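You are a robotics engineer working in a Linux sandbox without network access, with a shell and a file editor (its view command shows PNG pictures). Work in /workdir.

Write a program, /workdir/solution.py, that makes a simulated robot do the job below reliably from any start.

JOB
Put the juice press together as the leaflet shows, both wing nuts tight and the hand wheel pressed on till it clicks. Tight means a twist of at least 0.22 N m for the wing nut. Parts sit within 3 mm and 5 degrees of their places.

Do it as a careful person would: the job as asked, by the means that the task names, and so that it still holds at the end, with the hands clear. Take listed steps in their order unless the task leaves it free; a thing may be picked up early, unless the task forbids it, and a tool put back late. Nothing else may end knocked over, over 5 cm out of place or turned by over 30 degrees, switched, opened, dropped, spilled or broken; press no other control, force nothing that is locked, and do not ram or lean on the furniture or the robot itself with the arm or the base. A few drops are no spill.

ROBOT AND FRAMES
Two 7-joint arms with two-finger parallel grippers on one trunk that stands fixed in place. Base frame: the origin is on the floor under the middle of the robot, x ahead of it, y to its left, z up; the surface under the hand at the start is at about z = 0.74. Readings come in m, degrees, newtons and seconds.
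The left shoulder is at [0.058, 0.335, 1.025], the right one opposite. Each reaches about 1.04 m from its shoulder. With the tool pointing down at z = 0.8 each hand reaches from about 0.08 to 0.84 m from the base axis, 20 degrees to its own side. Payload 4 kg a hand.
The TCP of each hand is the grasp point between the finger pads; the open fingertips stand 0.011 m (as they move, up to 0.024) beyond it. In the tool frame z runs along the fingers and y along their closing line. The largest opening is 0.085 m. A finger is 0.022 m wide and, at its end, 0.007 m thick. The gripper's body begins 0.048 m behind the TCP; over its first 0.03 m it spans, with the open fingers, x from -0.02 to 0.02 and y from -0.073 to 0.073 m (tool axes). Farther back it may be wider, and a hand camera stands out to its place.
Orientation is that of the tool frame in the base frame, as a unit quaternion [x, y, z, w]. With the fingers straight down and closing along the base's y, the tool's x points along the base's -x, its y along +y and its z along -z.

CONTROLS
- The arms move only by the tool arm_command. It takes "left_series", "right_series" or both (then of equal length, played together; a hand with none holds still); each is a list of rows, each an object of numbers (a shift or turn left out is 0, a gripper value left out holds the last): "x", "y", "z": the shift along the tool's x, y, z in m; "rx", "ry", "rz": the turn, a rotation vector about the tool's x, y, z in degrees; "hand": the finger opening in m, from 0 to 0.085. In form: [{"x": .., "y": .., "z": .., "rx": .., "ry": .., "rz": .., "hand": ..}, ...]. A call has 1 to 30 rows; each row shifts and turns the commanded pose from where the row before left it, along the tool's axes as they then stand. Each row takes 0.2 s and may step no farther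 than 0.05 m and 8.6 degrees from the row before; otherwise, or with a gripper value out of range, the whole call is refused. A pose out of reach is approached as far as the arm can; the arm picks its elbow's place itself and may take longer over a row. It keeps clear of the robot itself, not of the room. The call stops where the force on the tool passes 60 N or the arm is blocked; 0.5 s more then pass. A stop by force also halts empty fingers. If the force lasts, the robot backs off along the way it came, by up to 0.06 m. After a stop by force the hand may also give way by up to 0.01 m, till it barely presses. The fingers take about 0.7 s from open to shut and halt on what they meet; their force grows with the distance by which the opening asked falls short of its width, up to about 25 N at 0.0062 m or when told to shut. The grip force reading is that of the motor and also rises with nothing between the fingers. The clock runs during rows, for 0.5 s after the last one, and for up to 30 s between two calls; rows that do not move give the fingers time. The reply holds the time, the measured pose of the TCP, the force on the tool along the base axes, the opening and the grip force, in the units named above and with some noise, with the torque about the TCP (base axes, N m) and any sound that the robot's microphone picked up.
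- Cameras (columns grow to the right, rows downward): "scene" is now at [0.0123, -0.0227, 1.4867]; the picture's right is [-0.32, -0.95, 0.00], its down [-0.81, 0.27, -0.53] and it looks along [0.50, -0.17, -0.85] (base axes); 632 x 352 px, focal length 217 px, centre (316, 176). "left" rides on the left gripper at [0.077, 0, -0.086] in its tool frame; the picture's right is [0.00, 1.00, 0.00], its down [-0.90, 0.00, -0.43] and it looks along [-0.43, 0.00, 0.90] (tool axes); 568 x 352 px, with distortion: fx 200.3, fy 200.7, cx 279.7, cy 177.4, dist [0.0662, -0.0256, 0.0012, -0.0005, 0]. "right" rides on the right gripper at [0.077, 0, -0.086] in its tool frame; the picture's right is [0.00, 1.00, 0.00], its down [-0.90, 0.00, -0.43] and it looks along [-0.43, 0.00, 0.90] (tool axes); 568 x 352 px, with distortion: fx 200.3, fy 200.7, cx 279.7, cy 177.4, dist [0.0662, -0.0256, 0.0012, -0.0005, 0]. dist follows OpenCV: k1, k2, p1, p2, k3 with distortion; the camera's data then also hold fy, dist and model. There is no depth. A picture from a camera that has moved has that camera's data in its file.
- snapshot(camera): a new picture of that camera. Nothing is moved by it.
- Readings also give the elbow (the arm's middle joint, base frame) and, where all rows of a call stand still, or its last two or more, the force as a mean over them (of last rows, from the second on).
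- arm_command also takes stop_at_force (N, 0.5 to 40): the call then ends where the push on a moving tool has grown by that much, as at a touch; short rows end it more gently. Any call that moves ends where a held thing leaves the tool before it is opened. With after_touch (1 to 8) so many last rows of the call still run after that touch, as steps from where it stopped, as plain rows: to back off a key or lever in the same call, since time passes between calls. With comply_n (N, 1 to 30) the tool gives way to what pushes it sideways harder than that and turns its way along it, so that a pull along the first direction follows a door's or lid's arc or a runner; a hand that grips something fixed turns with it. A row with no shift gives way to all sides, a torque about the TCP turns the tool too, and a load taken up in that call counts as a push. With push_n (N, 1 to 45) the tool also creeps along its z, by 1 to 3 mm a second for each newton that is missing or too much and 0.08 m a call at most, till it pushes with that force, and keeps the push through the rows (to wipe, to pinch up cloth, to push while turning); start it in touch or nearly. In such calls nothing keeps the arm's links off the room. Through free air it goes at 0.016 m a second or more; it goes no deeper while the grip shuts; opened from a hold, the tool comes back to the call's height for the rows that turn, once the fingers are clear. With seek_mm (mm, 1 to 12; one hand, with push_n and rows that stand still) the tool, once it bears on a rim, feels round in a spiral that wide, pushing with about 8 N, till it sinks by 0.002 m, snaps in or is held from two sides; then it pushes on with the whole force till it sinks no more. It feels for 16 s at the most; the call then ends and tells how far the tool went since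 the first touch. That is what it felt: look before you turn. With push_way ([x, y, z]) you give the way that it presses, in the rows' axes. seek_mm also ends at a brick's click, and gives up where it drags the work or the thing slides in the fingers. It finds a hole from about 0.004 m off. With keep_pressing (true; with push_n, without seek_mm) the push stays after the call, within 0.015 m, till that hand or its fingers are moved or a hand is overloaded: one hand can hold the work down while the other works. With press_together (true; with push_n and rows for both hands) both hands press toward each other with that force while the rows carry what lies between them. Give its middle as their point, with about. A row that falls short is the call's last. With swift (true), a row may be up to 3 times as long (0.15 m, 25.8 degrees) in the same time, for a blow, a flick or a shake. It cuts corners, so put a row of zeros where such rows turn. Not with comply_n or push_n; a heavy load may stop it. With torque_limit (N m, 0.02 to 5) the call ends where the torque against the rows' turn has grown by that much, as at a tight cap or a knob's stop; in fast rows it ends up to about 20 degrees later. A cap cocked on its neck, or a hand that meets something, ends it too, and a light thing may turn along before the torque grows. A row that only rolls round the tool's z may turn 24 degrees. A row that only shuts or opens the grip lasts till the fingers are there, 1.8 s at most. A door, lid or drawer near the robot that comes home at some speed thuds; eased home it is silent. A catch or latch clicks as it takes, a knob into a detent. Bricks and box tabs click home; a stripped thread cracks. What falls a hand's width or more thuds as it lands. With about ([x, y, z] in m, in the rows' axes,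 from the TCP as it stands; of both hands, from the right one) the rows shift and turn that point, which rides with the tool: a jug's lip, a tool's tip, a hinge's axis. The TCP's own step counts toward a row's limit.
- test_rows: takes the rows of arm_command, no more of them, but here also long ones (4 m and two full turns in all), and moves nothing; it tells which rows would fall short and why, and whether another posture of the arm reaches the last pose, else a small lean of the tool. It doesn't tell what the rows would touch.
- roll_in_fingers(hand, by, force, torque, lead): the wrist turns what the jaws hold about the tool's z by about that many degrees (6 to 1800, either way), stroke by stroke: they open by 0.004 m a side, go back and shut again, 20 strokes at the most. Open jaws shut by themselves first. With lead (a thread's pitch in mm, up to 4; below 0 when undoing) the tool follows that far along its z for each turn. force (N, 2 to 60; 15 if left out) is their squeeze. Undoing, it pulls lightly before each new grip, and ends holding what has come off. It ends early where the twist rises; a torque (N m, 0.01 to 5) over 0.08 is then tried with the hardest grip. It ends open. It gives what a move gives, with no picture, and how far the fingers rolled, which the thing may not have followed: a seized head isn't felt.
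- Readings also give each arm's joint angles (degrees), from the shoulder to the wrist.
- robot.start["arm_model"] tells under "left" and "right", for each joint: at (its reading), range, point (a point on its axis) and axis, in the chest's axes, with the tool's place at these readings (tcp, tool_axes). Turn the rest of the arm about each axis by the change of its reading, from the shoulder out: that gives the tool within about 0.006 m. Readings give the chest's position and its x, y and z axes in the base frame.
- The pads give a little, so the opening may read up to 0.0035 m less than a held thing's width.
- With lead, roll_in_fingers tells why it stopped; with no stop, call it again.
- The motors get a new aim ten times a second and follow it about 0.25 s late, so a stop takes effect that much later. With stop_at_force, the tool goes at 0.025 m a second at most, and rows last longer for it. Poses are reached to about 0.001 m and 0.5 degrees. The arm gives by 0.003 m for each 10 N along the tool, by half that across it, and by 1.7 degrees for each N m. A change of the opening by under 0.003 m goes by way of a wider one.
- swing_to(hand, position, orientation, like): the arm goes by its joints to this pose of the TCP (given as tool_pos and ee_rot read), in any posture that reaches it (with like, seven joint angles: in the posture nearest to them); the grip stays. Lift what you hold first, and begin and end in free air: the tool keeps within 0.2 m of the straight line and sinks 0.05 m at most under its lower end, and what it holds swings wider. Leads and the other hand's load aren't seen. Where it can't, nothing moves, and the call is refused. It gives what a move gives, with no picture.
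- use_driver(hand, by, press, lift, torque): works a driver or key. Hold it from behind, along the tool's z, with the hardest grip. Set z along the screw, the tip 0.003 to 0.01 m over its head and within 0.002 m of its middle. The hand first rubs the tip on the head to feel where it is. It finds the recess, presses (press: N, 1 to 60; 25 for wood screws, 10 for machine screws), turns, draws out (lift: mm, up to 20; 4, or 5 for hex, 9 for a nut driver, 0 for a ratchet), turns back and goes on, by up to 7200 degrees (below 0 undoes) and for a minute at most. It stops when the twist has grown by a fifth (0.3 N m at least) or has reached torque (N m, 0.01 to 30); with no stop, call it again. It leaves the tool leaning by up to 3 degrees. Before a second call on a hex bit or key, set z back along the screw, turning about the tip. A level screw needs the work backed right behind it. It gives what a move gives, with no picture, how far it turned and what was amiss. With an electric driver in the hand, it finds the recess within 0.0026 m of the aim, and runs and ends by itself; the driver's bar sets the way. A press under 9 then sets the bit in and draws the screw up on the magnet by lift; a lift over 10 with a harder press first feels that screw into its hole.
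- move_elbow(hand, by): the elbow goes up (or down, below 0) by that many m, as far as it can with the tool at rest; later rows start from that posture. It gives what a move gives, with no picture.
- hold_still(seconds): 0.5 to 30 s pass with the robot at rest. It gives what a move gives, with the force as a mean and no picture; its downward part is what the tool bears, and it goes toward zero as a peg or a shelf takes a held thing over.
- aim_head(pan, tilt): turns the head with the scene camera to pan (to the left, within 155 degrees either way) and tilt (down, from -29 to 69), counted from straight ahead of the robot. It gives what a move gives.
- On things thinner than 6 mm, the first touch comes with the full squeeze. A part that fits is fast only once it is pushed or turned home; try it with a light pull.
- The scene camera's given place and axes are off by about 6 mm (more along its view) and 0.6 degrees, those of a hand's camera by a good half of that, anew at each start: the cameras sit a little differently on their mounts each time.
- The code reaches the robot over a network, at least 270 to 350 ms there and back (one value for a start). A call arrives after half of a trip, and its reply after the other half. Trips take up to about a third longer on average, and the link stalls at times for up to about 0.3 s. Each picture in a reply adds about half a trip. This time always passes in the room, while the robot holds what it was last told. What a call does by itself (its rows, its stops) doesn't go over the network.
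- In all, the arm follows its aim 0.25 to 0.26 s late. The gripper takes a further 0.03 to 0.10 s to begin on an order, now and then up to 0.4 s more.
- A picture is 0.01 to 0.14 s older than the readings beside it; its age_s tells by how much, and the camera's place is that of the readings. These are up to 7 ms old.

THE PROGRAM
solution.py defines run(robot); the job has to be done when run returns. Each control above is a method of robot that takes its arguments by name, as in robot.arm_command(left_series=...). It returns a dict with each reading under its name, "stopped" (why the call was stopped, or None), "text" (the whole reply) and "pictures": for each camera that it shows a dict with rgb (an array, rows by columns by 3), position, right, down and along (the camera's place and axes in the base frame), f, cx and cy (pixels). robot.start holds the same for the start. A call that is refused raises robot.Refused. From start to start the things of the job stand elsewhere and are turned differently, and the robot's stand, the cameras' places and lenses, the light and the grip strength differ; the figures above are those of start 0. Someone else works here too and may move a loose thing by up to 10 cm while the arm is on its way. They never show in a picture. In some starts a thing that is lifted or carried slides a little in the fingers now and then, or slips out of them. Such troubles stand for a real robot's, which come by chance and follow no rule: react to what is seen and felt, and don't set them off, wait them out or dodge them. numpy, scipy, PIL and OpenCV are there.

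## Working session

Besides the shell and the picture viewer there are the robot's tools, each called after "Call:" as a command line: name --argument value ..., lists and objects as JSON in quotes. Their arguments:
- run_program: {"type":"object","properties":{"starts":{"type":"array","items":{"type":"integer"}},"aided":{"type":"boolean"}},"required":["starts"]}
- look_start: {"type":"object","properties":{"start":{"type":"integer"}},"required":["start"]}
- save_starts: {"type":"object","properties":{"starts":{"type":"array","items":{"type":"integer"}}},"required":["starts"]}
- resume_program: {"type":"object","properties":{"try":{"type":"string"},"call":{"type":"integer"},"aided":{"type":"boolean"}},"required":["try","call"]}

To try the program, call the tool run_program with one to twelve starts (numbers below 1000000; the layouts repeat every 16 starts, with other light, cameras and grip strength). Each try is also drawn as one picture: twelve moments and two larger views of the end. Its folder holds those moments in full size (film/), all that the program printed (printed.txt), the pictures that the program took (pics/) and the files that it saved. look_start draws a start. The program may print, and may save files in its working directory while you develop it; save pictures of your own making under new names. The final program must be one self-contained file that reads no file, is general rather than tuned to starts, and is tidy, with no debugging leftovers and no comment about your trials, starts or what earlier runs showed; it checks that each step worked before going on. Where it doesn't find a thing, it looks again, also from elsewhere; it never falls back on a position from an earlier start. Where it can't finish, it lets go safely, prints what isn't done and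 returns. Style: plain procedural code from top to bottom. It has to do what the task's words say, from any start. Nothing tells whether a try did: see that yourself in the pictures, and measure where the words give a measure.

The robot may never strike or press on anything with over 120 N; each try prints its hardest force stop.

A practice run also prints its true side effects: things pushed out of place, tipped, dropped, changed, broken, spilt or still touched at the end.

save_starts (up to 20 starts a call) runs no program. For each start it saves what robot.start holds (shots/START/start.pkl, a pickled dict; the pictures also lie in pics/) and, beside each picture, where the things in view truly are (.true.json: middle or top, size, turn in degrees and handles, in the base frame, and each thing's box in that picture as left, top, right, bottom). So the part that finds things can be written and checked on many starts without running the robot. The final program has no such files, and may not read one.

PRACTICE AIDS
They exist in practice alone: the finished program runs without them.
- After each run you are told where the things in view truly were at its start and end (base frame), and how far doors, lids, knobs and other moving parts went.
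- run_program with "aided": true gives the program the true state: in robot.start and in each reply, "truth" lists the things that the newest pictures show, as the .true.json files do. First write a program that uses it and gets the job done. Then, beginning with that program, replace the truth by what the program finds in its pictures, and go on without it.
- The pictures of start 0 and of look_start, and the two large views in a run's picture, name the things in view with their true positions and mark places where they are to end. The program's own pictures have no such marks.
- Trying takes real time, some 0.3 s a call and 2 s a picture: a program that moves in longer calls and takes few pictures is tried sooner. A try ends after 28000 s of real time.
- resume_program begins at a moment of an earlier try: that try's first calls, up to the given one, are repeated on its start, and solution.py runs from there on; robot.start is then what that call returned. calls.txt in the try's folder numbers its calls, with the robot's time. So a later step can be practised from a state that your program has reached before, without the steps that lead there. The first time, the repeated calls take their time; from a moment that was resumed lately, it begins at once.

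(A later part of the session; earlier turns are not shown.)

```bash
cd /workdir && cat src/20_pictures.py src/30_find.py
```

```text
# ---------------------------------------------------------------- pictures

def lens(picture, x, y):
    k1, k2, p1, p2, k3 = picture.distortion
    r2 = np.minimum(x * x + y * y, 3.2)
    gain = 1 + r2 * (k1 + r2 * (k2 + r2 * k3))
    return (picture.fx * (x * gain + 2 * p1 * x * y + p2 * (r2 + 2 * x * x)) + picture.cx,
            picture.fy * (y * gain + 2 * p2 * x * y + p1 * (r2 + 2 * y * y)) + picture.cy)


def camera_of(picture, mount=None):
    """Place and axes of the camera, corrected for how it sits on its mount."""
    mount = now.mount[picture.hand] if mount is None else mount
    return (picture.position + picture.frame @ mount[:3],
            picture.frame @ Rotation.from_rotvec(mount[3:], degrees=True).as_matrix())


def project(picture, points, mount=None):
    """Pixels of points, and whether each lies in the picture, clear of the open fingers."""
    position, frame = camera_of(picture, mount)
    x, y, depth = np.moveaxis((points - position) @ frame, -1, 0)
    x, y = x / np.maximum(depth, 0.01), y / np.maximum(depth, 0.01)
    u, v = lens(picture, x, y)
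    rows, columns = picture.rgb.shape[:2]
    hidden = (y > 0.52) | (y > 0.13) & (abs(x) > 0.31) & (y > 0.5 * abs(x) - 0.16)
    return np.stack([u, v], -1), (depth > 0.01) & (u > 3) & (v > 3) & (u < columns - 4) & (v < rows - 4) & ~hidden


def ground(centre, reach, cell, z):
    """A level grid of points."""
    x, y = (np.arange(-r, r + cell / 2, cell) + c for c, r in zip(centre, np.broadcast_to(reach, 2)))
    return np.stack(np.meshgrid(x, y, [z], indexing='ij'), -1)[:, :, 0]


def from_above(picture, grid):
    """The picture's colours at the points of a grid, and where it shows them."""
    pixels, shown = project(picture, grid)
    return cv2.remap(picture.rgb, pixels.astype(np.float32), None, cv2.INTER_LINEAR), shown


def prepared(hand, data):
    """A camera's picture with its colours scaled so that the grey table reads 1."""
    picture = Record(hand=hand, rgb=data['rgb'].astype(np.float32), position=np.array(data['position']),
                     frame=np.c_[data['right'], data['down'], data['along']], cx=data['cx'], cy=data['cy'],
                     fx=data['f'], fy=data.get('fy', data['f']), distortion=data.get('dist', np.zeros(5)), tinted={})
    colours, shown = from_above(picture, ground(picture.position, 0.9 * (picture.position[2] - TABLE), 0.004, TABLE))
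    colours = colours[shown & (colours.max(-1) < 1.4 * colours.min(-1))]
    if len(colours) > 100:
        brightness = colours.mean(1)
        now.grey[hand] = np.median(colours[brightness > 0.6 * np.percentile(brightness, 90)], axis=0)
    picture.rgb /= now.grey[hand]
    return picture


def look(hand):
    return prepared(hand, now.robot.snapshot(camera=hand)['pictures'][hand])


# ---------------------------------------------------------------- finding things

def mosaic(pictures, grid):
    """The median of the pictures on a level grid: what stands at that level comes out sharp."""
    layers, shown = map(np.array, zip(*(from_above(picture, grid) for picture in pictures)))
    layers[~shown] = np.inf
    layers.sort(axis=0)
    count = shown.sum(0)[None, ..., None]
    middle = sum(np.take_along_axis(layers, np.maximum(index, 0), 0)[0] for index in ((count - 1) // 2, count // 2)) / 2
    return np.where(count[0] > 0, middle, 1).astype(np.float32)


def ramp(value, zero, one):
    return np.clip((value - zero) / (one - zero), 0, 1)


def likeness(rgb, colour):
    """How well pixels fit a colour's name, from 0 to 1."""
    red, green, blue = np.moveaxis(rgb, -1, 0)
    total = red + green + blue + 0.1
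    grey = ramp((rgb.max(-1) - rgb.min(-1)) / total, 0.13, 0.07)
    if colour == 'red':
        return ramp((red - 2 * green + blue) / total, 0.06, 0.18)
    if colour == 'yellow':
        return ramp((green - blue) / total, 0.035, 0.09) * ramp((red - green) / total, 0, 0.025)
    if colour == 'dark':
        return ramp(total, 2.75, 1.75) * grey
    if colour == 'white':
        return ramp(total, 3.1, 3.55) * grey
    return ramp(total, 1.9, 2.3) * grey


def find_table(pictures):
    """Corners of the table top."""
    grid = ground((0.6, 0), (0.55, 1.0), 0.005, TABLE)
    shown = np.any([project(picture, grid)[1] for picture in pictures], axis=0)
    grey = (shown & (likeness(mosaic(pictures, grid), 'grey') > 0.5)).astype(np.uint8)
    _, labels, stats, _ = cv2.connectedComponentsWithStats(cv2.morphologyEx(grey, cv2.MORPH_OPEN, np.ones((5, 5))))
    top = grid[labels == 1 + stats[1:, cv2.CC_STAT_AREA].argmax()]
    return cv2.convexHull(top[:, :2].astype(np.float32))[:, 0]


def painted(outlines, corner, cell, size):
    """A mask of outlines on a grid that begins at this corner."""
    mask = np.zeros(size, np.uint8)
    for points in outlines:
        solid = cv2.contourArea(points.astype(np.float32), oriented=True) > 0
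        cv2.fillPoly(mask, [((points - corner)[:, ::-1] / cell * 16).round().astype(np.int32)], int(solid), shift=4)
    return mask


def detect(kind, pictures, known, centre=(0.58, -0.1), reach=(0.42, 0.8), floor=TABLE):
    """The place, off the known things, where the pictures look most like this kind of thing, and how much."""
    shape = SHAPES[kind]
    size = max(np.linalg.norm(outline(solid), axis=1).max() for solid in shape.seen)
    cell = float(np.clip(size / 16, 0.0015, 0.004))
    grid = ground(centre, np.add(reach, size), cell, floor + shape.level)
    image = likeness(mosaic(pictures, grid), shape.colour)
    taken = [placed(outline(solid), thing.place) for thing in known
             for solid in SHAPES[thing.kind].seen + SHAPES[thing.kind].others if solid[5] < 0.065]
    table = painted([now.table], grid[0, 0, :2], cell, image.shape)
    free = table > painted([cv2.convexHull(points.astype(np.float32))[:, 0] for points in taken], grid[0, 0, :2], cell, image.shape)
    backdrop = np.maximum(image, 1 - cv2.erode(table, np.ones((3, 3))))
    band = int(np.clip(0.6 * size, 0.007, 0.02) / cell)
    half = int(size / cell) + band + 1
    best = 0, None
    for yaw in range(-shape.period // 2, shape.period // 2, 4) if size > 0.1 else [0]:
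        seen = shape.seen if size > 0.025 else shape.seen[:1]
        inside, unsure = (painted([placed(outline(solid), (0, 0, yaw)) for solid in solids], -half * cell, cell,
                                  (2 * half + 1,) * 2) for solids in (seen, shape.others if size > 0.1 else []))
        near, far = (cv2.dilate(inside, cv2.getStructuringElement(cv2.MORPH_ELLIPSE, (2 * n + 1,) * 2)) for n in (1, band))
        around = far > near | unsure
        score = (cv2.filter2D(image, -1, inside / inside.sum()) - cv2.filter2D(backdrop, -1, around / around.sum())) * free
        index = np.unravel_index(score.argmax(), score.shape)
        if score[index] > best[0]:
            best = score[index], np.r_[grid[index][:2], yaw, floor]
    return best



def resampled(loop, spacing):
    """Evenly spaced points round a closed line."""
    loop = np.vstack([loop, loop[:1]])
    way = np.r_[0, np.cumsum(np.linalg.norm(np.diff(loop, axis=0), axis=1))]
    stops = np.linspace(0, way[-1], max(int(way[-1] / spacing), 12), endpoint=False)
    return np.stack([np.interp(stops, way, column) for column in loop.T], 1)


def contour(solid, eye, spacing):
    """The line round a solid as an eye above sees it: the foot of its near side, the top of its far side."""
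    corners = outline(solid)
    following = np.roll(corners, -1, 0)
    side, sight = following - corners, eye - corners
    z = np.where(side[:, 0] * sight[:, 1] < side[:, 1] * sight[:, 0], *solid[5:])
    return resampled(np.stack([np.c_[corners, z], np.c_[following, z]], 1).reshape(-1, 3), spacing)


def silhouette(picture, shape, place):
    """Points of a thing's outline against its background, with their pixels and outward normals."""
    eye = placed(camera_of(picture)[0][:2] - place[:2], (0, 0, -place[2]))
    spacing = 2 * np.linalg.norm(picture.position - [*place[:2], place[3]]) / picture.fx
    cover = np.zeros(picture.rgb.shape[:2], np.uint8)
    found = []
    for solid in shape.seen + shape.others:
        points = contour(solid, eye, spacing)
        pixels, shown = project(picture, in_room(points, place))
        cv2.fillPoly(cover, [np.clip(pixels, -2000, 2000).round().astype(np.int32)], int(solid[4] >= 0))
        if solid in shape.seen:
            normal = (np.roll(pixels, -1, 0) - np.roll(pixels, 1, 0))[:, ::-1] * [-1, 1]
            found.append(np.c_[points, pixels, normal / (np.linalg.norm(normal, axis=1)[:, None] + 1e-9)][shown])
    found = np.vstack(found)
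    outside = (found[:, 3:5] + 2.2 * found[:, 5:]).round().astype(int)
    found = found[cover[outside[:, 1], outside[:, 0]] == 0]
    return found[:, :3], found[:, 3:5], found[:, 5:]


def edges(picture, shape, place, reach):
    """For each point of the outline the strongest edge nearby: its pixel, contrast and distance."""
    points, pixels, normal = silhouette(picture, shape, place)
    steps = np.arange(-reach - 1.5, reach + 1.6, 0.5)
    probes = pixels[:, None] + steps[:, None] * normal[:, None]
    if shape.colour not in picture.tinted:
        picture.tinted[shape.colour] = cv2.GaussianBlur(picture.rgb @ np.float32(TINTS[shape.colour]), None, 0.7)
    profile = map_coordinates(picture.tinted[shape.colour], [probes[..., 1], probes[..., 0]], order=1, mode='nearest')
    drop, steps = profile[:, :-4] - profile[:, 4:], steps[2:-2]
    if shape.colour == 'steel':
        drop = abs(drop)
    best = 1 + (drop * np.exp(-0.5 * (steps / reach) ** 2))[:, 1:-1].argmax(1)
    before, peak, after = (drop[np.arange(len(best)), best + k] for k in (-1, 0, 1))
    offset = steps[best] + 0.5 * np.clip(0.5 * (after - before) / np.maximum(2 * peak - before - after, 1e-6), -1, 1)
    return Record(picture=picture, points=points, pixels=pixels + offset[:, None] * normal, normal=normal,
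                  weight=ramp(peak, 0.015, 0.08), contrast=peak, offset=offset)


def misfit(match, place, mount=None):
    return ((project(match.picture, in_room(match.points, place), mount)[0] - match.pixels) * match.normal).sum(1)


def agreement(pictures, shape, place):
    """The share of the outline that lies on an edge of the pictures."""
    matches = [edges(picture, shape, place, 2) for picture in pictures]
    hits = np.concatenate([match.weight * ramp(abs(match.offset), 1.8, 0.8) for match in matches])
    return hits.sum() / (len(hits) + 3)


def fit(pictures, shape, place, reaches=(5, 3, 2), free=(0, 1, 2)):
    """Move a place until the thing's outline lies on the edges in the pictures."""
    scale = np.eye(4)[[index for index in free if index != 2 or shape.period]] * [0.001, 0.001, 1, 0.001]
    for reach in reaches:
        matches = [edges(picture, shape, place, reach) for picture in pictures]

        def errors(change):
            return np.concatenate([match.weight * misfit(match, place + change @ scale) for match in matches]
                                  + [0.03 * change])

        place = place + least_squares(errors, np.zeros(len(scale)), loss='cauchy', f_scale=0.25 * reach,
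                                      diff_step=None, xtol=1e-3).x @ scale
    return place


def calibrate(pictures, fixtures):
    """Fit the places of the fixed things and the mounts of both hand cameras to all the pictures at once."""
    units = np.array([0.001, 0.001, 0.001, 0.1, 0.1, 0.1])
    for reach in (8, 5, 3, 2, 2):
        matches = [(index, edges(picture, shape, thing.place, reach))
                   for index, (thing, shape) in enumerate(fixtures) for picture in pictures]

        def unpacked(values):
            mounts = dict(zip(HANDS, values[:12].reshape(2, 6) * units))
            return mounts, [thing.place + np.r_[change * [0.001, 0.001, 0.1], 0]
                            for (thing, _), change in zip(fixtures, values[12:].reshape(-1, 3))]

        def errors(values):
            mounts, places = unpacked(values)
            return np.concatenate([match.weight * misfit(match, places[index], mounts[match.picture.hand])
                                   for index, match in matches] + [0.1 * values[:12]])

        start = np.concatenate([now.mount[hand] / units for hand in HANDS] + [np.zeros(3 * len(fixtures))])
        now.mount, places = unpacked(least_squares(errors, start, loss='cauchy', f_scale=0.2 * reach, max_nfev=6).x)
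        for (thing, _), place in zip(fixtures, places):
            thing.place = place
```

```bash
cd /workdir && cat dev/lab.py dev/a2.py dev/a5.py dev/hook_log.py dev/t_collect.py
```

```text
import glob,re,json,sys,pickle,os,time
os.chdir('/workdir')
exec(''.join(open(f).read() for f in sorted(glob.glob('/workdir/src/*.py'))))
np.set_printoptions(precision=4,suppress=True,linewidth=190)
def reset():
    now.mount={h:np.zeros(6) for h in HANDS}; now.grey={h:np.full(3,150.) for h in HANDS}
reset()
def loadpic(f):
    d=json.load(open(f[:-4]+'.json')); d['rgb']=cv2.imread(f)[:,:,::-1].copy()
    p=prepared('left' if 'left' in os.path.basename(f) else 'right',d); p.file=f; return p
def pics(s):
    return [loadpic(f) for f in sorted(glob.glob(f'data/{s}/pics/*.png')) if '000_' not in f and 'scene' not in f]
STARTS=[0]+list(range(2,16))
def truth(s):
    T={}
    for f in glob.glob(f'shots/{s%16}/pics/*.true.json'):
        for t in json.load(open(f))['things']:
            T.setdefault(t['name'],[])
            if not any(np.linalg.norm(np.array(t['centre'])-u['centre'])<0.01 for u in T[t['name']]): T[t['name']].append(t)
    return T
def show(i): return (np.clip(i*150,0,255)).astype(np.uint8)[...,::-1].copy()
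def tile(ims,cols,out='pics/a.png'):
    h=max(i.shape[0] for i in ims);w=max(i.shape[1] for i in ims)
    ims=[cv2.copyMakeBorder(i,0,h-i.shape[0]+2,0,w-i.shape[1]+2,0) for i in ims]
    while len(ims)%cols: ims.append(ims[0]*0)
    cv2.imwrite(out,np.vstack([np.hstack(ims[i:i+cols]) for i in range(0,len(ims),cols)]))
def label(i,t): cv2.putText(i,str(t),(4,14),0,0.5,(0,255,255),1); return i
exec(open('/workdir/dev/lab.py').read())
res={}; ims=[]
for s in STARTS:
    t0=time.time(); P=pics(s)[:8]; T=truth(s); line_=f'{s:2d} '; now.table=find_table(P); known=[]
    g=ground((0.58,-0.1),(0.42,0.78),0.0032,0.755); im=show(mosaic(P,g))
    px=lambda p:((p-g[0,0,:2])[:,::-1]/0.0032).round().astype(np.int32)
    cv2.polylines(im,[px(now.table)],1,(255,0,0))
    for name,tn in (('base',0),('leaflet',0),('rack',0),('hoop','basket hoop'),('press head','press head'),('drain plate','drain plate'),('hand wheel',0),('wing nut',0),('wing nut',0),('strainer','juice strainer')):
        sc,pl=detect(name,P,known); known.append(Record(kind=name,place=pl))
        sc2,pl2=detect(name,P,known) if name not in('base','leaflet','rack') else (0,0)
        e=f"e{1000*np.linalg.norm(pl[:2]-T[tn][0]['centre'][:2]):.0f}" if tn else ''
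        line_+=f"{name[-5:]} {sc:.2f}/{sc2:.2f} {e} | "
        cv2.polylines(im,[px(placed(outline(o),pl)) for o in SHAPES[name].seen],1,(0,255,0))
    res[s]=known; print(line_,round(time.time()-t0),flush=True); ims.append(label(im[::-1,::-1].copy(),s))
pickle.dump(res,open('dev/coarse.pkl','wb')); tile(ims,4)
exec(open('/workdir/dev/lab.py').read())
res=pickle.load(open('dev/coarse.pkl','rb')); out={}
def full_rack():
    r=SHAPES['rack']; return shape_of('yellow',0.01,r.seen+[box(0.0114,0.0045,0.012,0.1086,x,y) for x,y in SLOTS],r.others,180)
def rack_truth(s):
    c=np.array([t['centre'] for t in truth(s)['oak stave']])[:,:2]; m=c.mean(0); w=np.linalg.svd(c-m)[2][0]
    return np.r_[m,wrap(bearing(w),180)]
def draw(p,sh,pl,im,k=3):
    m=edges(p,sh,pl,2); px=project(p,in_room(m.points,pl))[0]
    for a,b,w in zip(px,m.pixels,m.weight):
        cv2.circle(im,tuple(((a+.5)*k-.5).round().astype(int)),1,(0,255,0),-1)
        if w>0.5: im[tuple(np.clip(((b+.5)*k-.5).round().astype(int)[::-1],0,[im.shape[0]-1,im.shape[1]-1]))]=(255,0,0)
if __name__=='__main__':
  for s in ([int(a) for a in sys.argv[1:]] or STARTS):
    reset(); t0=time.time(); P=pics(s); P=[p for i,p in enumerate(P) if p.position[2]>1.05]
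    K={k.kind:k for k in res[s]}; F=[(K['base'],SHAPES['base']),(K['rack'],full_rack())]
    calibrate(P,F); rt=rack_truth(s); e=K['rack'].place[:3]-rt
    print(s,len(P),'R',now.mount['right']*[1e3,1e3,1e3,1,1,1],'L',now.mount['left']*[1e3,1e3,1e3,1,1,1],'base',K['base'].place[:3],'rackerr',(e[:2]*1000).round(2),round(wrap(e[2],180),2),[round(agreement(P,sh,t.place),2) for t,sh in F],round(time.time()-t0),flush=True)
    out[s]=(dict(now.mount),K['base'].place,K['rack'].place)
  if len(sys.argv)==1: pickle.dump(out,open('dev/calib.pkl','wb'))
  ims=[]
  for p in (P[10],P[12],P[16],P[20]):
    im=cv2.resize(show(p.rgb),None,fx=3,fy=3,interpolation=cv2.INTER_CUBIC)
    for t,sh in F: draw(p,sh,t.place,im)
    ims.append(im[:750,350:1350])
  tile(ims,2)

# ======== dev logging
np.set_printoptions(precision=4,suppress=True,linewidth=190)
import pickle, time as _time
_print=print
def log(*a):
    with open('log.txt','a') as f: _print(*a,file=f)
def print(*a):
    log(*a); _print(*a)
class _Spy:
    def __init__(s,r): s.r=r; s.start=r.start; s.Refused=r.Refused; s.n=0; s.truth={}; s.shots=[]
    def __getattr__(s,name):
        def call(**kw):
            r=getattr(s.r,name)(**kw); s.n+=1
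            if name=='snapshot':
                s.last_truth=r.get('truth',[]); log(f'  [{s.n}] pic',kw['camera'])
                if globals().get('TRUTH_HOOK'): TRUTH_HOOK(s.last_truth)
                return r
            if name=='test_rows': return r
            h=kw.get('hand') or ('left' if 'left_series' in kw else 'right')
            known=('stopped in row','time','left_','right_','chest','head pan','left joints','right joints')
            extra=[l[:150] for l in r['text'].split('\n') if not l.startswith(known)]
            R=Rotation.from_quat(r[h+'_ee_rot']).as_matrix(); p=np.array(r[h+'_tool_pos'])*1000
            y=(bearing(R[:,1])-90)%360; l=np.degrees(np.arctan2(-R[2,0],-R[2,2])); sd=np.degrees(np.arcsin(R[2,1]))
            import sys
            who=[]; f=sys._getframe(1)
            while f and len(who)<2:
                if f.f_code.co_name not in ('play','follow','shift'): who.append(f.f_code.co_name)
                f=f.f_back
            opts={k:v for k,v in kw.items() if not k.endswith('series') and k not in('hand','position','orientation','like')}
            log(f"  [{s.n}] t{r['time']:.1f} {who[1][:9]}>{who[0][:9]} {h[0]} {p[0]:.1f} {p[1]:.1f} {p[2]:.1f} y{y:.1f} l{l:.1f} s{sd:.1f} F{r[h+'_wrist_force']} T{r[h+'_wrist_torque']} w{r[h+'_gripper_width']*1000:.1f} q{np.round(r[h+'_joint angles']).astype(int).tolist()}".replace(', ',','),opts or '',(r['stopped'] or '').split('; the commanded')[0].replace('the force on the tool changed by as much as was asked','TOUCH').replace('stopped in row','row').replace(' (left hand)','').replace(' (right hand)','')[:200],extra or '')
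            return r
        return call
def look(hand): return now.robot.snapshot(camera=hand)['pictures'][hand]
def proj0(p,P):
    P=np.array(P,float).reshape(-1,3)-p['position']; D=p['dist']
    c=np.c_[P@p['right'],P@p['down'],P@p['along']]
    x=c[:,0]/c[:,2];y=c[:,1]/c[:,2];r2=np.minimum(x*x+y*y,3.2)
    k=1+D[0]*r2+D[1]*r2*r2
    return np.c_[p['f']*x*k+p['cx'],p['fy']*y*k+p['cy']]
def go(h,pose,opening=None):
    follow(h,line(pose_of(h),unwound(h,pose)),opening)
def view(h,target,roll,lean,z,bias):
    hd=bearing(target[:2]-SHOULDER[h][:2]); pose=np.array([0,0,z,hd+180+roll,lean]); R=axes(pose)
    d=R@Rotation.from_euler('y',-25.5+bias,degrees=True).apply(UP); cam=R@CAMERA_PLACE
    pose[:2]=(target-d*(target[2]-z-cam[2])/d[2]-cam)[:2]
    pose[0]=min(pose[0],0.6)
    for i in range(60):
        pose=unwound(h,pose)
        if spare_reach(h,pose)[0]>0.005: break
        pose[:2]-=0.005*direction(hd)
    return pose
def run(robot):
    now.robot=_Spy(robot); now.reply=robot.start; now.aim={'left':None,'right':None}
    T={}
    def keep():
        for t in now.robot.last_truth:
            T.setdefault(t['name'],[])
            if not any(np.linalg.norm(np.array(t['centre'])-u['centre'])<0.01 for u in T[t['name']]): T[t['name']].append(t)
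    swing('left',np.array([0.36,0.42,1.13,185,-22]))
    swing('right',np.array([0.36,-0.45,1.13,175,-22]))
    pics=[]
    for h,x,y in (('right',.36,-.45),('right',.58,-.42),('right',.56,-.14),('right',.36,-.14),('right',None,None),('left',.36,.42),('left',.58,.36),('left',.56,.1),('left',.36,.1)):
        if x is None: go(h,PARK[h]); continue
        go(h,np.array([x,y,1.13,180,-22])); pics.append(look(h)); keep()
    X,Y=np.meshgrid(np.arange(.25,.8,.004),np.arange(-.5,.3,.004),indexing='ij')
    p=pics[3]; uv=proj0(p,np.c_[X.ravel(),Y.ravel(),0*X.ravel()+0.775]).astype(np.float32).reshape(X.shape+(2,))
    i=cv2.remap(p['rgb'],uv[...,0],uv[...,1],cv2.INTER_LINEAR).astype(np.float32)+8
    red=((i[...,0]/i[...,1]>1.6)&(i[...,2]/i[...,1]>0.85)).astype(np.float32)
    k=cv2.circle(np.zeros((51,51),np.float32),(25,25),23,1,-1); a=np.unravel_index(cv2.filter2D(red,-1,k).argmax(),X.shape)
    B=np.array([X[a],Y[a],0.78]); print('base',B)
    rack=np.mean([t['centre'] for t in T['oak stave']],axis=0); print('rack',rack,len(T['oak stave']))
    def hovers(h,names):
        for n,z in names:
            t=T[n][0]; c=np.array(t['centre']); hd=bearing(c[:2]-SHOULDER[h][:2])
            yaw=hd+180+(wrap(t['yaw']-hd,180) if n=='press head' else np.random.uniform(-30,30))
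            pose=unwound(h,np.r_[c[:2],z,yaw,0])
            if spare_reach(h,pose)[0]<0 or np.linalg.norm(c[:2]-B[:2])<0.22 and z<0.9 or np.linalg.norm(c[:2]-rack[:2])<0.22 and z<0.9: pose[2]=0.94; 
            if spare_reach(h,pose)[0]<0: continue
            top=pose.copy(); top[2]=0.99; cur=pose_of(h); up=cur.copy(); up[2]=max(0.99,cur[2])
            follow(h,np.vstack([line(cur,up),line(up,top),line(top,pose)])); look(h)
            follow(h,line(pose,top))
    h='left'
    for tg,roll,lean,z,bias in ((rack,-70,0,1.0,8),(rack,0,-20,1.0,8),(rack,80,0,1.0,8),(B,140,0,1.0,10),(B,70,0,1.0,10),(B,0,-25,1.0,10),(B,-70,0,1.0,10),(B,-140,0,1.0,10)):
        go(h,view(h,tg,roll,lean,z,bias)); look(h)
    hovers(h,(('drain plate',0.83),('juice strainer',0.83)))
    go(h,PARK[h])
    h='right'
    for tg,roll,lean,z,bias in ((B,-140,0,1.0,10),(B,-70,-20,1.06,10),(B,0,0,0.99,10),(B,70,-20,1.0,10),(B,140,0,1.0,10),(rack,70,0,1.0,8),(rack,0,-25,1.0,8)):
        go(h,view(h,tg,roll,lean,z,bias)); look(h)
    hovers(h,(('basket hoop',0.83),('press head',0.91)))
```

```bash
cd /workdir && cat > /tmp/r.py <<'E'
E
time python dev/a2.py; cat dev/a7.py; ls runs; ls data/0/pics
```

```text
 0 base 0.87/0.00  | aflet 0.79/0.00  | rack 0.84/0.00  | hoop 0.79/0.16 e4 |  head 0.55/0.23 e2 | plate 0.37/0.35 e974 | wheel 0.79/0.35  | g nut 0.88/0.82  | g nut 0.82/0.63  | ainer 0.74/0.50 e1 |  8
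 2 base 0.82/0.00  | aflet 0.72/0.00  | rack 0.87/0.00  | hoop 0.70/0.11 e3 |  head 0.55/0.17 e4 | plate 0.71/0.39 e3 | wheel 0.81/0.34  | g nut 0.83/0.74  | g nut 0.74/0.64  | ainer 0.77/0.48 e4 |  7
 3 base 0.84/0.00  | aflet 0.81/0.00  | rack 0.90/0.00  | hoop 0.69/0.12 e6 |  head 0.59/0.24 e3 | plate 0.79/0.32 e4 | wheel 0.74/0.37  | g nut 0.82/0.78  | g nut 0.78/0.56  | ainer 0.72/0.72 e896 |  7
 4 base 0.84/0.00  | aflet 0.71/0.00  | rack 0.85/0.00  | hoop 0.81/0.16 e12 |  head 0.48/0.19 e5 | plate 0.70/0.29 e6 | wheel 0.84/0.44  | g nut 0.84/0.82  | g nut 0.82/0.55  | ainer 0.62/0.58 e6 |  8
 5 base 0.87/0.00  | aflet 0.80/0.00  | rack 0.89/0.00  | hoop 0.80/0.15 e9 |  head 0.56/0.18 e6 | plate 0.89/0.36 e6 | wheel 0.78/0.40  | g nut 0.84/0.77  | g nut 0.77/0.58  | ainer 0.82/0.51 e5 |  8
 6 base 0.86/0.00  | aflet 0.66/0.00  | rack 0.84/0.00  | hoop 0.75/0.16 e2 |  head 0.76/0.18 e3 | plate 0.93/0.47 e2 | wheel 0.78/0.42  | g nut 0.87/0.83  | g nut 0.83/0.61  | ainer 0.73/0.50 e4 |  8
 7 base 0.86/0.00  | aflet 0.85/0.00  | rack 0.86/0.00  | hoop 0.67/0.22 e4 |  head 0.63/0.23 e1 | plate 0.80/0.47 e2 | wheel 0.83/0.38  | g nut 0.85/0.83  | g nut 0.83/0.60  | ainer 0.74/0.55 e4 |  8
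 8 base 0.86/0.00  | aflet 0.79/0.00  | rack 0.90/0.00  | hoop 0.85/0.14 e4 |  head 0.52/0.21 e4 | plate 0.75/0.34 e2 | wheel 0.76/0.44  | g nut 0.85/0.76  | g nut 0.76/0.67  | ainer 0.84/0.70 e2 |  7
 9 base 0.87/0.00  | aflet 0.77/0.00  | rack 0.82/0.00  | hoop 0.81/0.14 e1 |  head 0.36/0.14 e1 | plate 0.71/0.37 e4 | wheel 0.84/0.36  | g nut 0.83/0.82  | g nut 0.82/0.47  | ainer 0.55/0.52 e383 |  7
10 base 0.87/0.00  | aflet 0.79/0.00  | rack 0.83/0.00  | hoop 0.74/0.17 e3 |  head 0.50/0.18 e4 | plate 0.72/0.27 e3 | wheel 0.83/0.43  | g nut 0.87/0.83  | g nut 0.83/0.48  | ainer 0.81/0.53 e5 |  7
11 base 0.84/0.00  | aflet 0.79/0.00  | rack 0.86/0.00  | hoop 0.80/0.12 e5 |  head 0.37/0.19 e2 | plate 0.50/0.30 e3 | wheel 0.78/0.47  | g nut 0.87/0.82  | g nut 0.82/0.65  | ainer 0.81/0.67 e3 |  7
12 base 0.87/0.00  | aflet 0.80/0.00  | rack 0.88/0.00  | hoop 0.75/0.12 e5 |  head 0.38/0.17 e3 | plate 0.42/0.35 e718 | wheel 0.78/0.36  | g nut 0.83/0.76  | g nut 0.76/0.57  | ainer 0.60/0.57 e1 |  7
13 base 0.85/0.00  | aflet 0.87/0.00  | rack 0.88/0.00  | hoop 0.77/0.16 e3 |  head 0.50/0.26 e8 | plate 0.80/0.34 e5 | wheel 0.81/0.36  | g nut 0.80/0.77  | g nut 0.77/0.63  | ainer 0.84/0.49 e1 |  7
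14 base 0.84/0.00  | aflet 0.73/0.00  | rack 0.88/0.00  | hoop 0.74/0.13 e6 |  head 0.42/0.18 e1 | plate 0.83/0.40 e3 | wheel 0.80/0.37  | g nut 0.80/0.78  | g nut 0.78/0.68  | ainer 0.68/0.53 e2 |  7
15 base 0.87/0.00  | aflet 0.73/0.00  | rack 0.82/0.00  | hoop 0.82/0.15 e5 |  head 0.67/0.19 e3 | plate 0.69/0.34 e4 | wheel 0.84/0.31  | g nut 0.89/0.83  | g nut 0.83/0.68  | ainer 0.71/0.51 e6 |  7
__name__='x'
exec(open('/workdir/dev/a5.py').read())
import copy
for s in STARTS:
    reset(); P=[p for p in pics(s) if p.position[2]>1.05]; K={k.kind:k for k in res[s]}
    F=[(K['base'],SHAPES['base']),(K['rack'],full_rack())]; calibrate(P,F); o=f'{s:2d}'; bt=(K['base'].place[:2]-[.02,-.01])/.05; bt=bt.round()*.05+[.02,-.01]; rt=rack_truth(s)
    for h in HANDS:
        G=[(copy.deepcopy(t),sh) for t,sh in F]; m=dict(now.mount); Q=[p for p in P if p.hand==h]; calibrate(Q,G)
        r=np.concatenate([misfit(e,t.place)[e.weight>.8] for t,sh in G for e in [edges(p,sh,t.place,2) for p in Q]])
        o+=f" | {h[0]} base {((G[0][0].place[:2]-bt)*1e3).round(1)} {G[0][0].place[2]:.2f} rack {((G[1][0].place[:2]-rt[:2])*1e3).round(1)} {wrap(G[1][0].place[2]-rt[2],180):.2f} mad {np.median(abs(r)):.2f}"
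        if s in(11,13):
            for p in Q: print('   ',p.file[-14:],((fit([p],SHAPES['base'],G[0][0].place,(2,2))-G[0][0].place)*[1e3,1e3,1,1]).round(2)[:3],((fit([p],G[1][1],G[1][0].place,(2,2))-G[1][0].place)*[1e3,1e3,1,1]).round(2)[:3])
        now.mount=m
    print(o,flush=True)
002_start5
003_start5
004_start1
005_start1
006_start1
007_start1
008_start1
009_start0
009_start2
009_start3
010_start10
010_start11
010_start12
010_start13
010_start14
010_start15
010_start4
010_start5
010_start6
010_start7
010_start8
010_start9
000_left.json
000_left.png
000_right.json
000_right.png
000_scene.json
000_scene.png
006_right.json
006_right.png
008_right.json
008_right.png
011_right.json
011_right.png
014_right.json
014_right.png
017_left.json
017_left.png
020_left.json
020_left.png
023_left.json
023_left.png
025_left.json
025_left.png
028_left.json
028_left.png
030_left.json
030_left.png
033_left.json
033_left.png
035_left.json
035_left.png
038_left.json
038_left.png
040_left.json
040_left.png
043_left.json
043_left.png
045_left.json
045_left.png
048_left.json
048_left.png
052_left.json
052_left.png
057_right.json
057_right.png
060_right.json
060_right.png
062_right.json
062_right.png
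065_right.json
065_right.png
067_right.json
067_right.png
070_right.json
070_right.png
072_right.json
072_right.png
075_right.json
075_right.png
078_right.json
078_right.png
real	1m50.839s
user	1m46.827s
sys	0m6.959s
```

View /workdir/pics/a.png

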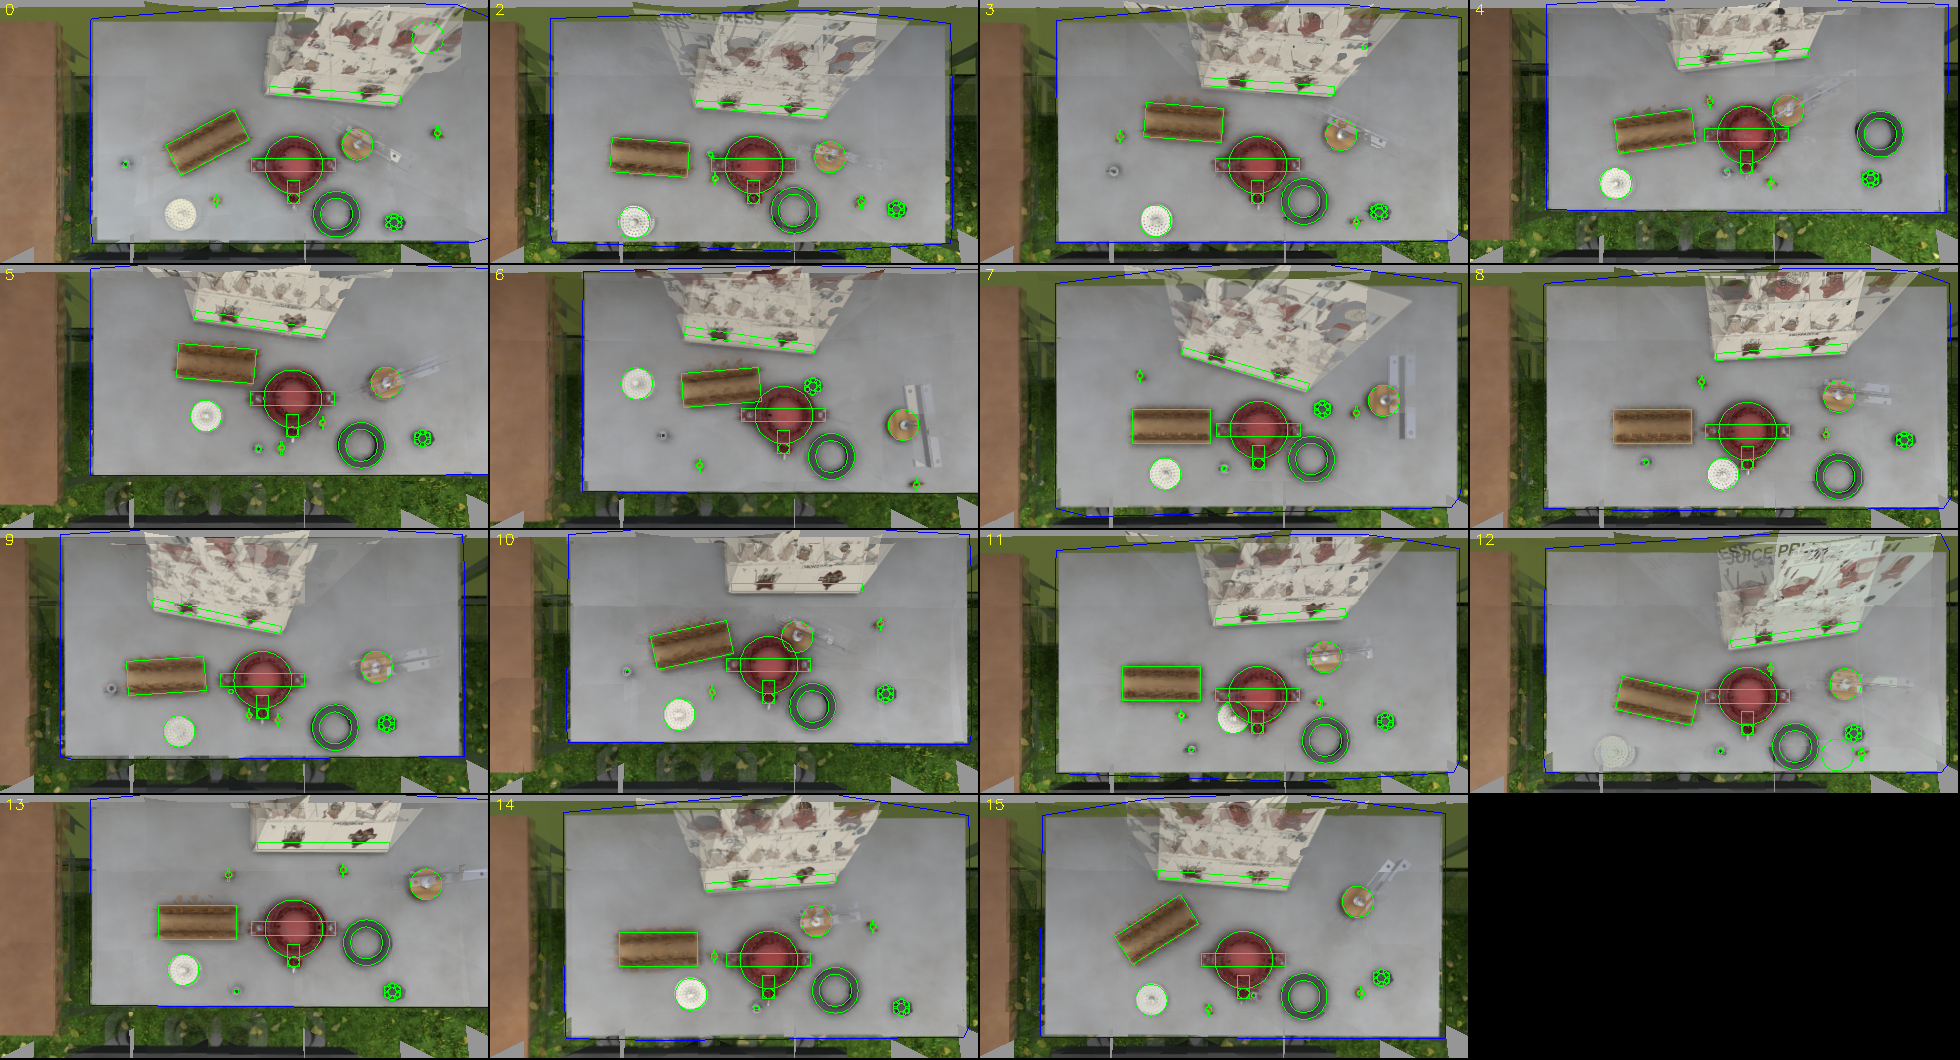

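```bash
cd /workdir && python dev/a5.py 2>&1 | cut -c1-200 | tail -16; cat dev/a6.py; cat dev/crop.py dev/mont.py
```

```text
0 23 R [-2.0644  1.1115 -0.9771 -0.3503  0.0915 -0.1048] L [-0.5391 -0.3216  4.4478  0.1131  0.0952 -0.0903] base [ 0.4704 -0.2604  0.0202] rackerr [ 0.24 -0.39] 0.01 [np.float64(0.96), np.float64(0.9
2 23 R [ 1.1064 -2.4237 -6.017   0.1609  0.1366 -0.2994] L [-2.7708  1.5127  4.2146 -0.0217 -0.1536  0.1342] base [ 0.47   -0.16    0.0659] rackerr [-0.18 -0.35] 0.06 [np.float64(0.95), np.float64(0.9
3 23 R [ 0.1274  1.5598  7.0937 -0.4012  0.0175  0.1639] L [-2.3895  0.6029 -1.9051  0.0428  0.0491  0.0934] base [ 0.4693 -0.21   -0.0327] rackerr [-0.49 -0.01] -0.02 [np.float64(0.95), np.float64(0.
4 23 R [ 3.6208 -1.7158 -4.6235 -0.098  -0.0172 -0.3151] L [ 0.2313  2.3516  0.7595 -0.4058 -0.181   0.2208] base [ 0.5693 -0.2092 -0.0309] rackerr [-0.37  0.66] -0.22 [np.float64(0.91), np.float64(0.
5 23 R [ 1.7422 -1.478   1.5493 -0.5467  0.2527  0.0885] L [ 1.5735  1.4307 -3.9845 -0.0754  0.0371 -0.3166] base [ 0.5713 -0.2601  0.1044] rackerr [ 0.93 -0.17] 0.11 [np.float64(0.96), np.float64(0.9
6 23 R [ 0.1891 -1.9532 -0.3279 -0.2162 -0.4011 -0.2138] L [-1.6663  0.6113 -1.7074  0.0494 -0.033  -0.0707] base [ 0.5195 -0.2593 -0.0587] rackerr [-0.44  0.15] -0.01 [np.float64(0.94), np.float64(0.
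7 23 R [ 2.3522  0.2985  2.5682 -0.2142 -0.3053 -0.1171] L [-0.4785  0.829   7.6382  0.0582  0.0778  0.2177] base [ 0.4701 -0.2096  0.0218] rackerr [-0.01  0.44] 0.05 [np.float64(0.93), np.float64(0.8
8 23 R [-0.5439 -3.8167  5.0195 -0.0942  0.2375  0.1006] L [ 1.6415 -1.8493  2.8068 -0.292   0.1981  0.0791] base [ 0.4709 -0.2103  0.0945] rackerr [ 0.48 -0.12] -0.09 [np.float64(0.96), np.float64(0.
9 23 R [ 2.3144 -3.5801  2.1165 -0.0247 -0.2053  0.6619] L [ 1.3129 -2.093  -4.8607 -0.4551 -0.2533  0.1802] base [ 0.5199 -0.1594 -0.0496] rackerr [0.27 0.74] -0.15 [np.float64(0.94), np.float64(0.91
10 23 R [ 0.2643 -1.9169 -0.7911  0.1154 -0.2203 -0.2118] L [-3.2584 -2.2337 -3.4205 -0.1465 -0.1615  0.4354] base [ 0.5698 -0.21   -0.0161] rackerr [-0.4   0.02] 0.11 [np.float64(0.95), np.float64(0.
11 23 R [-0.1143 -1.0127  3.0056 -0.189   0.2727 -0.0661] L [-1.5708 -0.9418  0.1908  0.1716  0.1502  0.2201] base [ 0.4702 -0.2111  0.0505] rackerr [ 0.22 -0.82] 0.47 [np.float64(0.95), np.float64(0.
12 23 R [ 3.3441 -2.3138 -1.7354 -0.2648 -0.4349  0.1343] L [ 1.3412 -0.4176  1.8247 -0.041   0.2598 -0.3099] base [ 0.47   -0.2092 -0.0319] rackerr [-0.06  0.86] -0.04 [np.float64(0.94), np.float64(0
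13 23 R [-2.2853  1.8458  7.0691  0.1007 -0.3223 -0.0565] L [ 2.1289  0.8925  1.7779 -0.2527  0.1295 -0.1171] base [ 0.57   -0.2589 -0.0458] rackerr [0.19 1.07] -0.06 [np.float64(0.96), np.float64(0.9
14 23 R [-2.5366 -2.8646 -1.5141  0.0156  0.2385  0.2153] L [ 3.3649  2.6345  8.0735 -0.1334 -0.0508  0.5233] base [ 0.4708 -0.2103  0.036 ] rackerr [ 0.75 -0.4 ] 0.14 [np.float64(0.96), np.float64(0.
15 23 R [ 0.4334  3.9063  3.5606 -0.0564 -0.1061 -0.1895] L [-3.2179 -0.2033  1.1331 -0.0597 -0.384  -0.0424] base [ 0.4702 -0.1588 -0.0331] rackerr [0.43 0.92] -0.01 [np.float64(0.95), np.float64(0.9
__name__='x'
exec(open('/workdir/dev/a5.py').read())
D=dict(rim=91.5,rim0=16,rim1=38,fx=22,fy=135,f1=12,sx=125,sy=20,s1=12,sr=17,sp=107,so1=36,bx=125,by=55,b1=12,tx=12,ty=5,t1=112)
def shapes(D):
    d={k:v/1000 for k,v in D.items()}
    B=[disc(d['rim'],d['rim0'],d['rim1']),box(d['fx'],d['fy'],0,d['f1']),box((d['sx']-.05)/2,d['sy'],0,d['s1'],-(d['sx']+.05)/2),disc(d['sr'],.012,d['so1'],-d['sp'])]
    R=[box(d['bx'],d['by'],0,d['b1'])]+[box(d['tx'],d['ty'],0.012,d['t1'],x,y) for x,y in SLOTS]
    return shape_of('red',0,B,SHAPES['base'].others,360),shape_of('yellow',0,R,SHAPES['rack'].others,180)
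def warp(pts,a,b):
    a,b=np.array(a),np.array(b); q=pts.copy(); q[:,:2]=b[:2]+(pts[:,:2]-a[:2])*(b[2:4]+b[4])/(a[2:4]+a[4]); q[:,2]=b[5]+(pts[:,2]-a[5])*(b[6]-b[5])/(a[6]-a[5]); return q
data={}
for s in STARTS:
    reset(); P=[p for p in pics(s) if p.position[2]>1.05]; K={k.kind:k for k in res[s]}; data[s]=[P,K,dict(now.mount)]
keys=list(D)
for it in range(2):
    H=np.eye(len(keys))*0.3; g=np.zeros(len(keys)); S0=shapes(D); SD=[shapes({**D,k:D[k]+0.1}) for k in keys]
    for s in STARTS:
        P,K,now.mount=data[s]; F=[(K['base'],S0[0]),(K['rack'],S0[1])]; calibrate(P,F); data[s][2]=dict(now.mount)
        rows=[];rs=[];ws=[]
        for i,(t,sh) in enumerate(F):
            for p in P:
                m=edges(p,sh,t.place,2)
                if not len(m.points): continue
                pl=np.array([(x,y,1,0,hx,hy,r,0) for x,y,hx,hy,r,_,_ in sh.seen]); dist=abs(beside(m.points,pl))+np.maximum(0,np.maximum(m.points[:,2,None]-np.array(sh.seen)[:,6],np.array(sh.seen)[:,5]-m.points[:,2,None])); own=dist.argmin(1)
                r=misfit(m,t.place); J=np.zeros((len(r),len(keys)+20)); pts=m.points.copy()
                for k in range(len(keys)):
                    if SD[k][i].seen==sh.seen: continue
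                    m.points=pts.copy()
                    for j in set(own): m.points[own==j]=warp(pts[own==j],sh.seen[j],SD[k][i].seen[j])
                    J[:,k]=(misfit(m,t.place)-r)/0.1
                m.points=pts; o=len(keys); hi=HANDS.index(p.hand)
                for k in range(6): J[:,o+6*hi+k]=misfit(m,t.place,now.mount[p.hand]+np.eye(6)[k]*(1e-4 if k<3 else 0.02))-r
                for k in range(3): J[:,o+12+3*i+k]=misfit(m,t.place+np.eye(4)[k]*(1e-4 if k<2 else 0.02))-r
                J[:,o+18+hi]=1
                rows.append(J); rs.append(r); ws.append(m.weight/np.sqrt(1+(r/0.5)**2))
        w=np.concatenate(ws); J=np.vstack(rows)*w[:,None]; r=np.concatenate(rs)*w; A,Bm=J[:,:o],J[:,o:]
        Q=np.linalg.qr(Bm)[0]; A2=A-Q@(Q.T@A); H+=A2.T@A2; g+=A2.T@r
        x=np.linalg.lstsq(Bm,-r,rcond=None)[0]; e=K['rack'].place[:3]-rack_truth(s)
        if it: print(s,'rms',round(r.std(),3),'bias',x[18:].round(2),'rackerr',(e[:2]*1000).round(2),round(wrap(e[2],180),2),'base',K['base'].place[:3],'z',(now.mount['right'][2]*1e3).round(1),(now.mount['left'][2]*1e3).round(1))
    for k,v in zip(keys,np.linalg.solve(H,-g)): D[k]=round(float(D[k]+v),2)
    print(D,flush=True)
import sys,cv2,numpy as np
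# crop.py out scale cols  file:cx:cy:w:h ...
out,sc,cols=sys.argv[1],float(sys.argv[2]),int(sys.argv[3])
ims=[]
for a in sys.argv[4:]:
    f,cx,cy,w,h=a.split(':');cx,cy,w,h=map(int,(cx,cy,w,h))
    i=cv2.imread(f); i=cv2.copyMakeBorder(i,200,200,200,200,0)
    x0,y0=cx-w//2,cy-h//2
    i=i[y0+200:y0+200+h,x0+200:x0+200+w]
    i=(255*(i/255.)**0.75).astype(np.uint8)
    i=cv2.resize(i,None,fx=sc,fy=sc,interpolation=cv2.INTER_CUBIC)
    for x in range(-(-x0//10)*10,x0+w,10):
        X=int((x-x0+.5)*sc); cv2.line(i,(X,0),(X,6),(0,255,255))
        if x%20==0: cv2.putText(i,str(x),(X-10,18),0,0.35,(0,0,255),1)
    for y in range(-(-y0//10)*10,y0+h,10):
        Y=int((y-y0+.5)*sc); cv2.line(i,(0,Y),(6,Y),(0,255,255))
        if y%20==0: cv2.putText(i,str(y),(8,Y+4),0,0.35,(0,0,255),1)
    cv2.putText(i,f.split('/')[-1],(30,i.shape[0]-6),0,0.5,(255,0,0),1)
    ims.append(i)
h=max(i.shape[0] for i in ims);w=max(i.shape[1] for i in ims)
ims=[cv2.copyMakeBorder(i,0,h-i.shape[0],0,w-i.shape[1],0) for i in ims]
while len(ims)%cols: ims.append(ims[0]*0)
cv2.imwrite(out,np.vstack([np.hstack(ims[i:i+cols]) for i in range(0,len(ims),cols)]))
import sys,cv2,numpy as np,glob
# usage: mont.py out scale cols rot files...
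out,sc,cols,rot=sys.argv[1],float(sys.argv[2]),int(sys.argv[3]),int(sys.argv[4])
ims=[]
for f in sys.argv[5:]:
    i=cv2.imread(f)
    if rot: i=i[::-1,::-1].copy()
    i=cv2.resize(i,None,fx=sc,fy=sc,interpolation=cv2.INTER_CUBIC if sc>=1 else cv2.INTER_AREA)
    cv2.putText(i,f.split('/')[-1],(4,14),0,0.5,(0,255,255),1)
    ims.append(i)
h=max(i.shape[0] for i in ims);w=max(i.shape[1] for i in ims)
ims=[cv2.copyMakeBorder(i,0,h-i.shape[0],0,w-i.shape[1],0) for i in ims]
while len(ims)%cols: ims.append(ims[0]*0)
cv2.imwrite(out,np.vstack([np.hstack(ims[i:i+cols]) for i in range(0,len(ims),cols)]))
```

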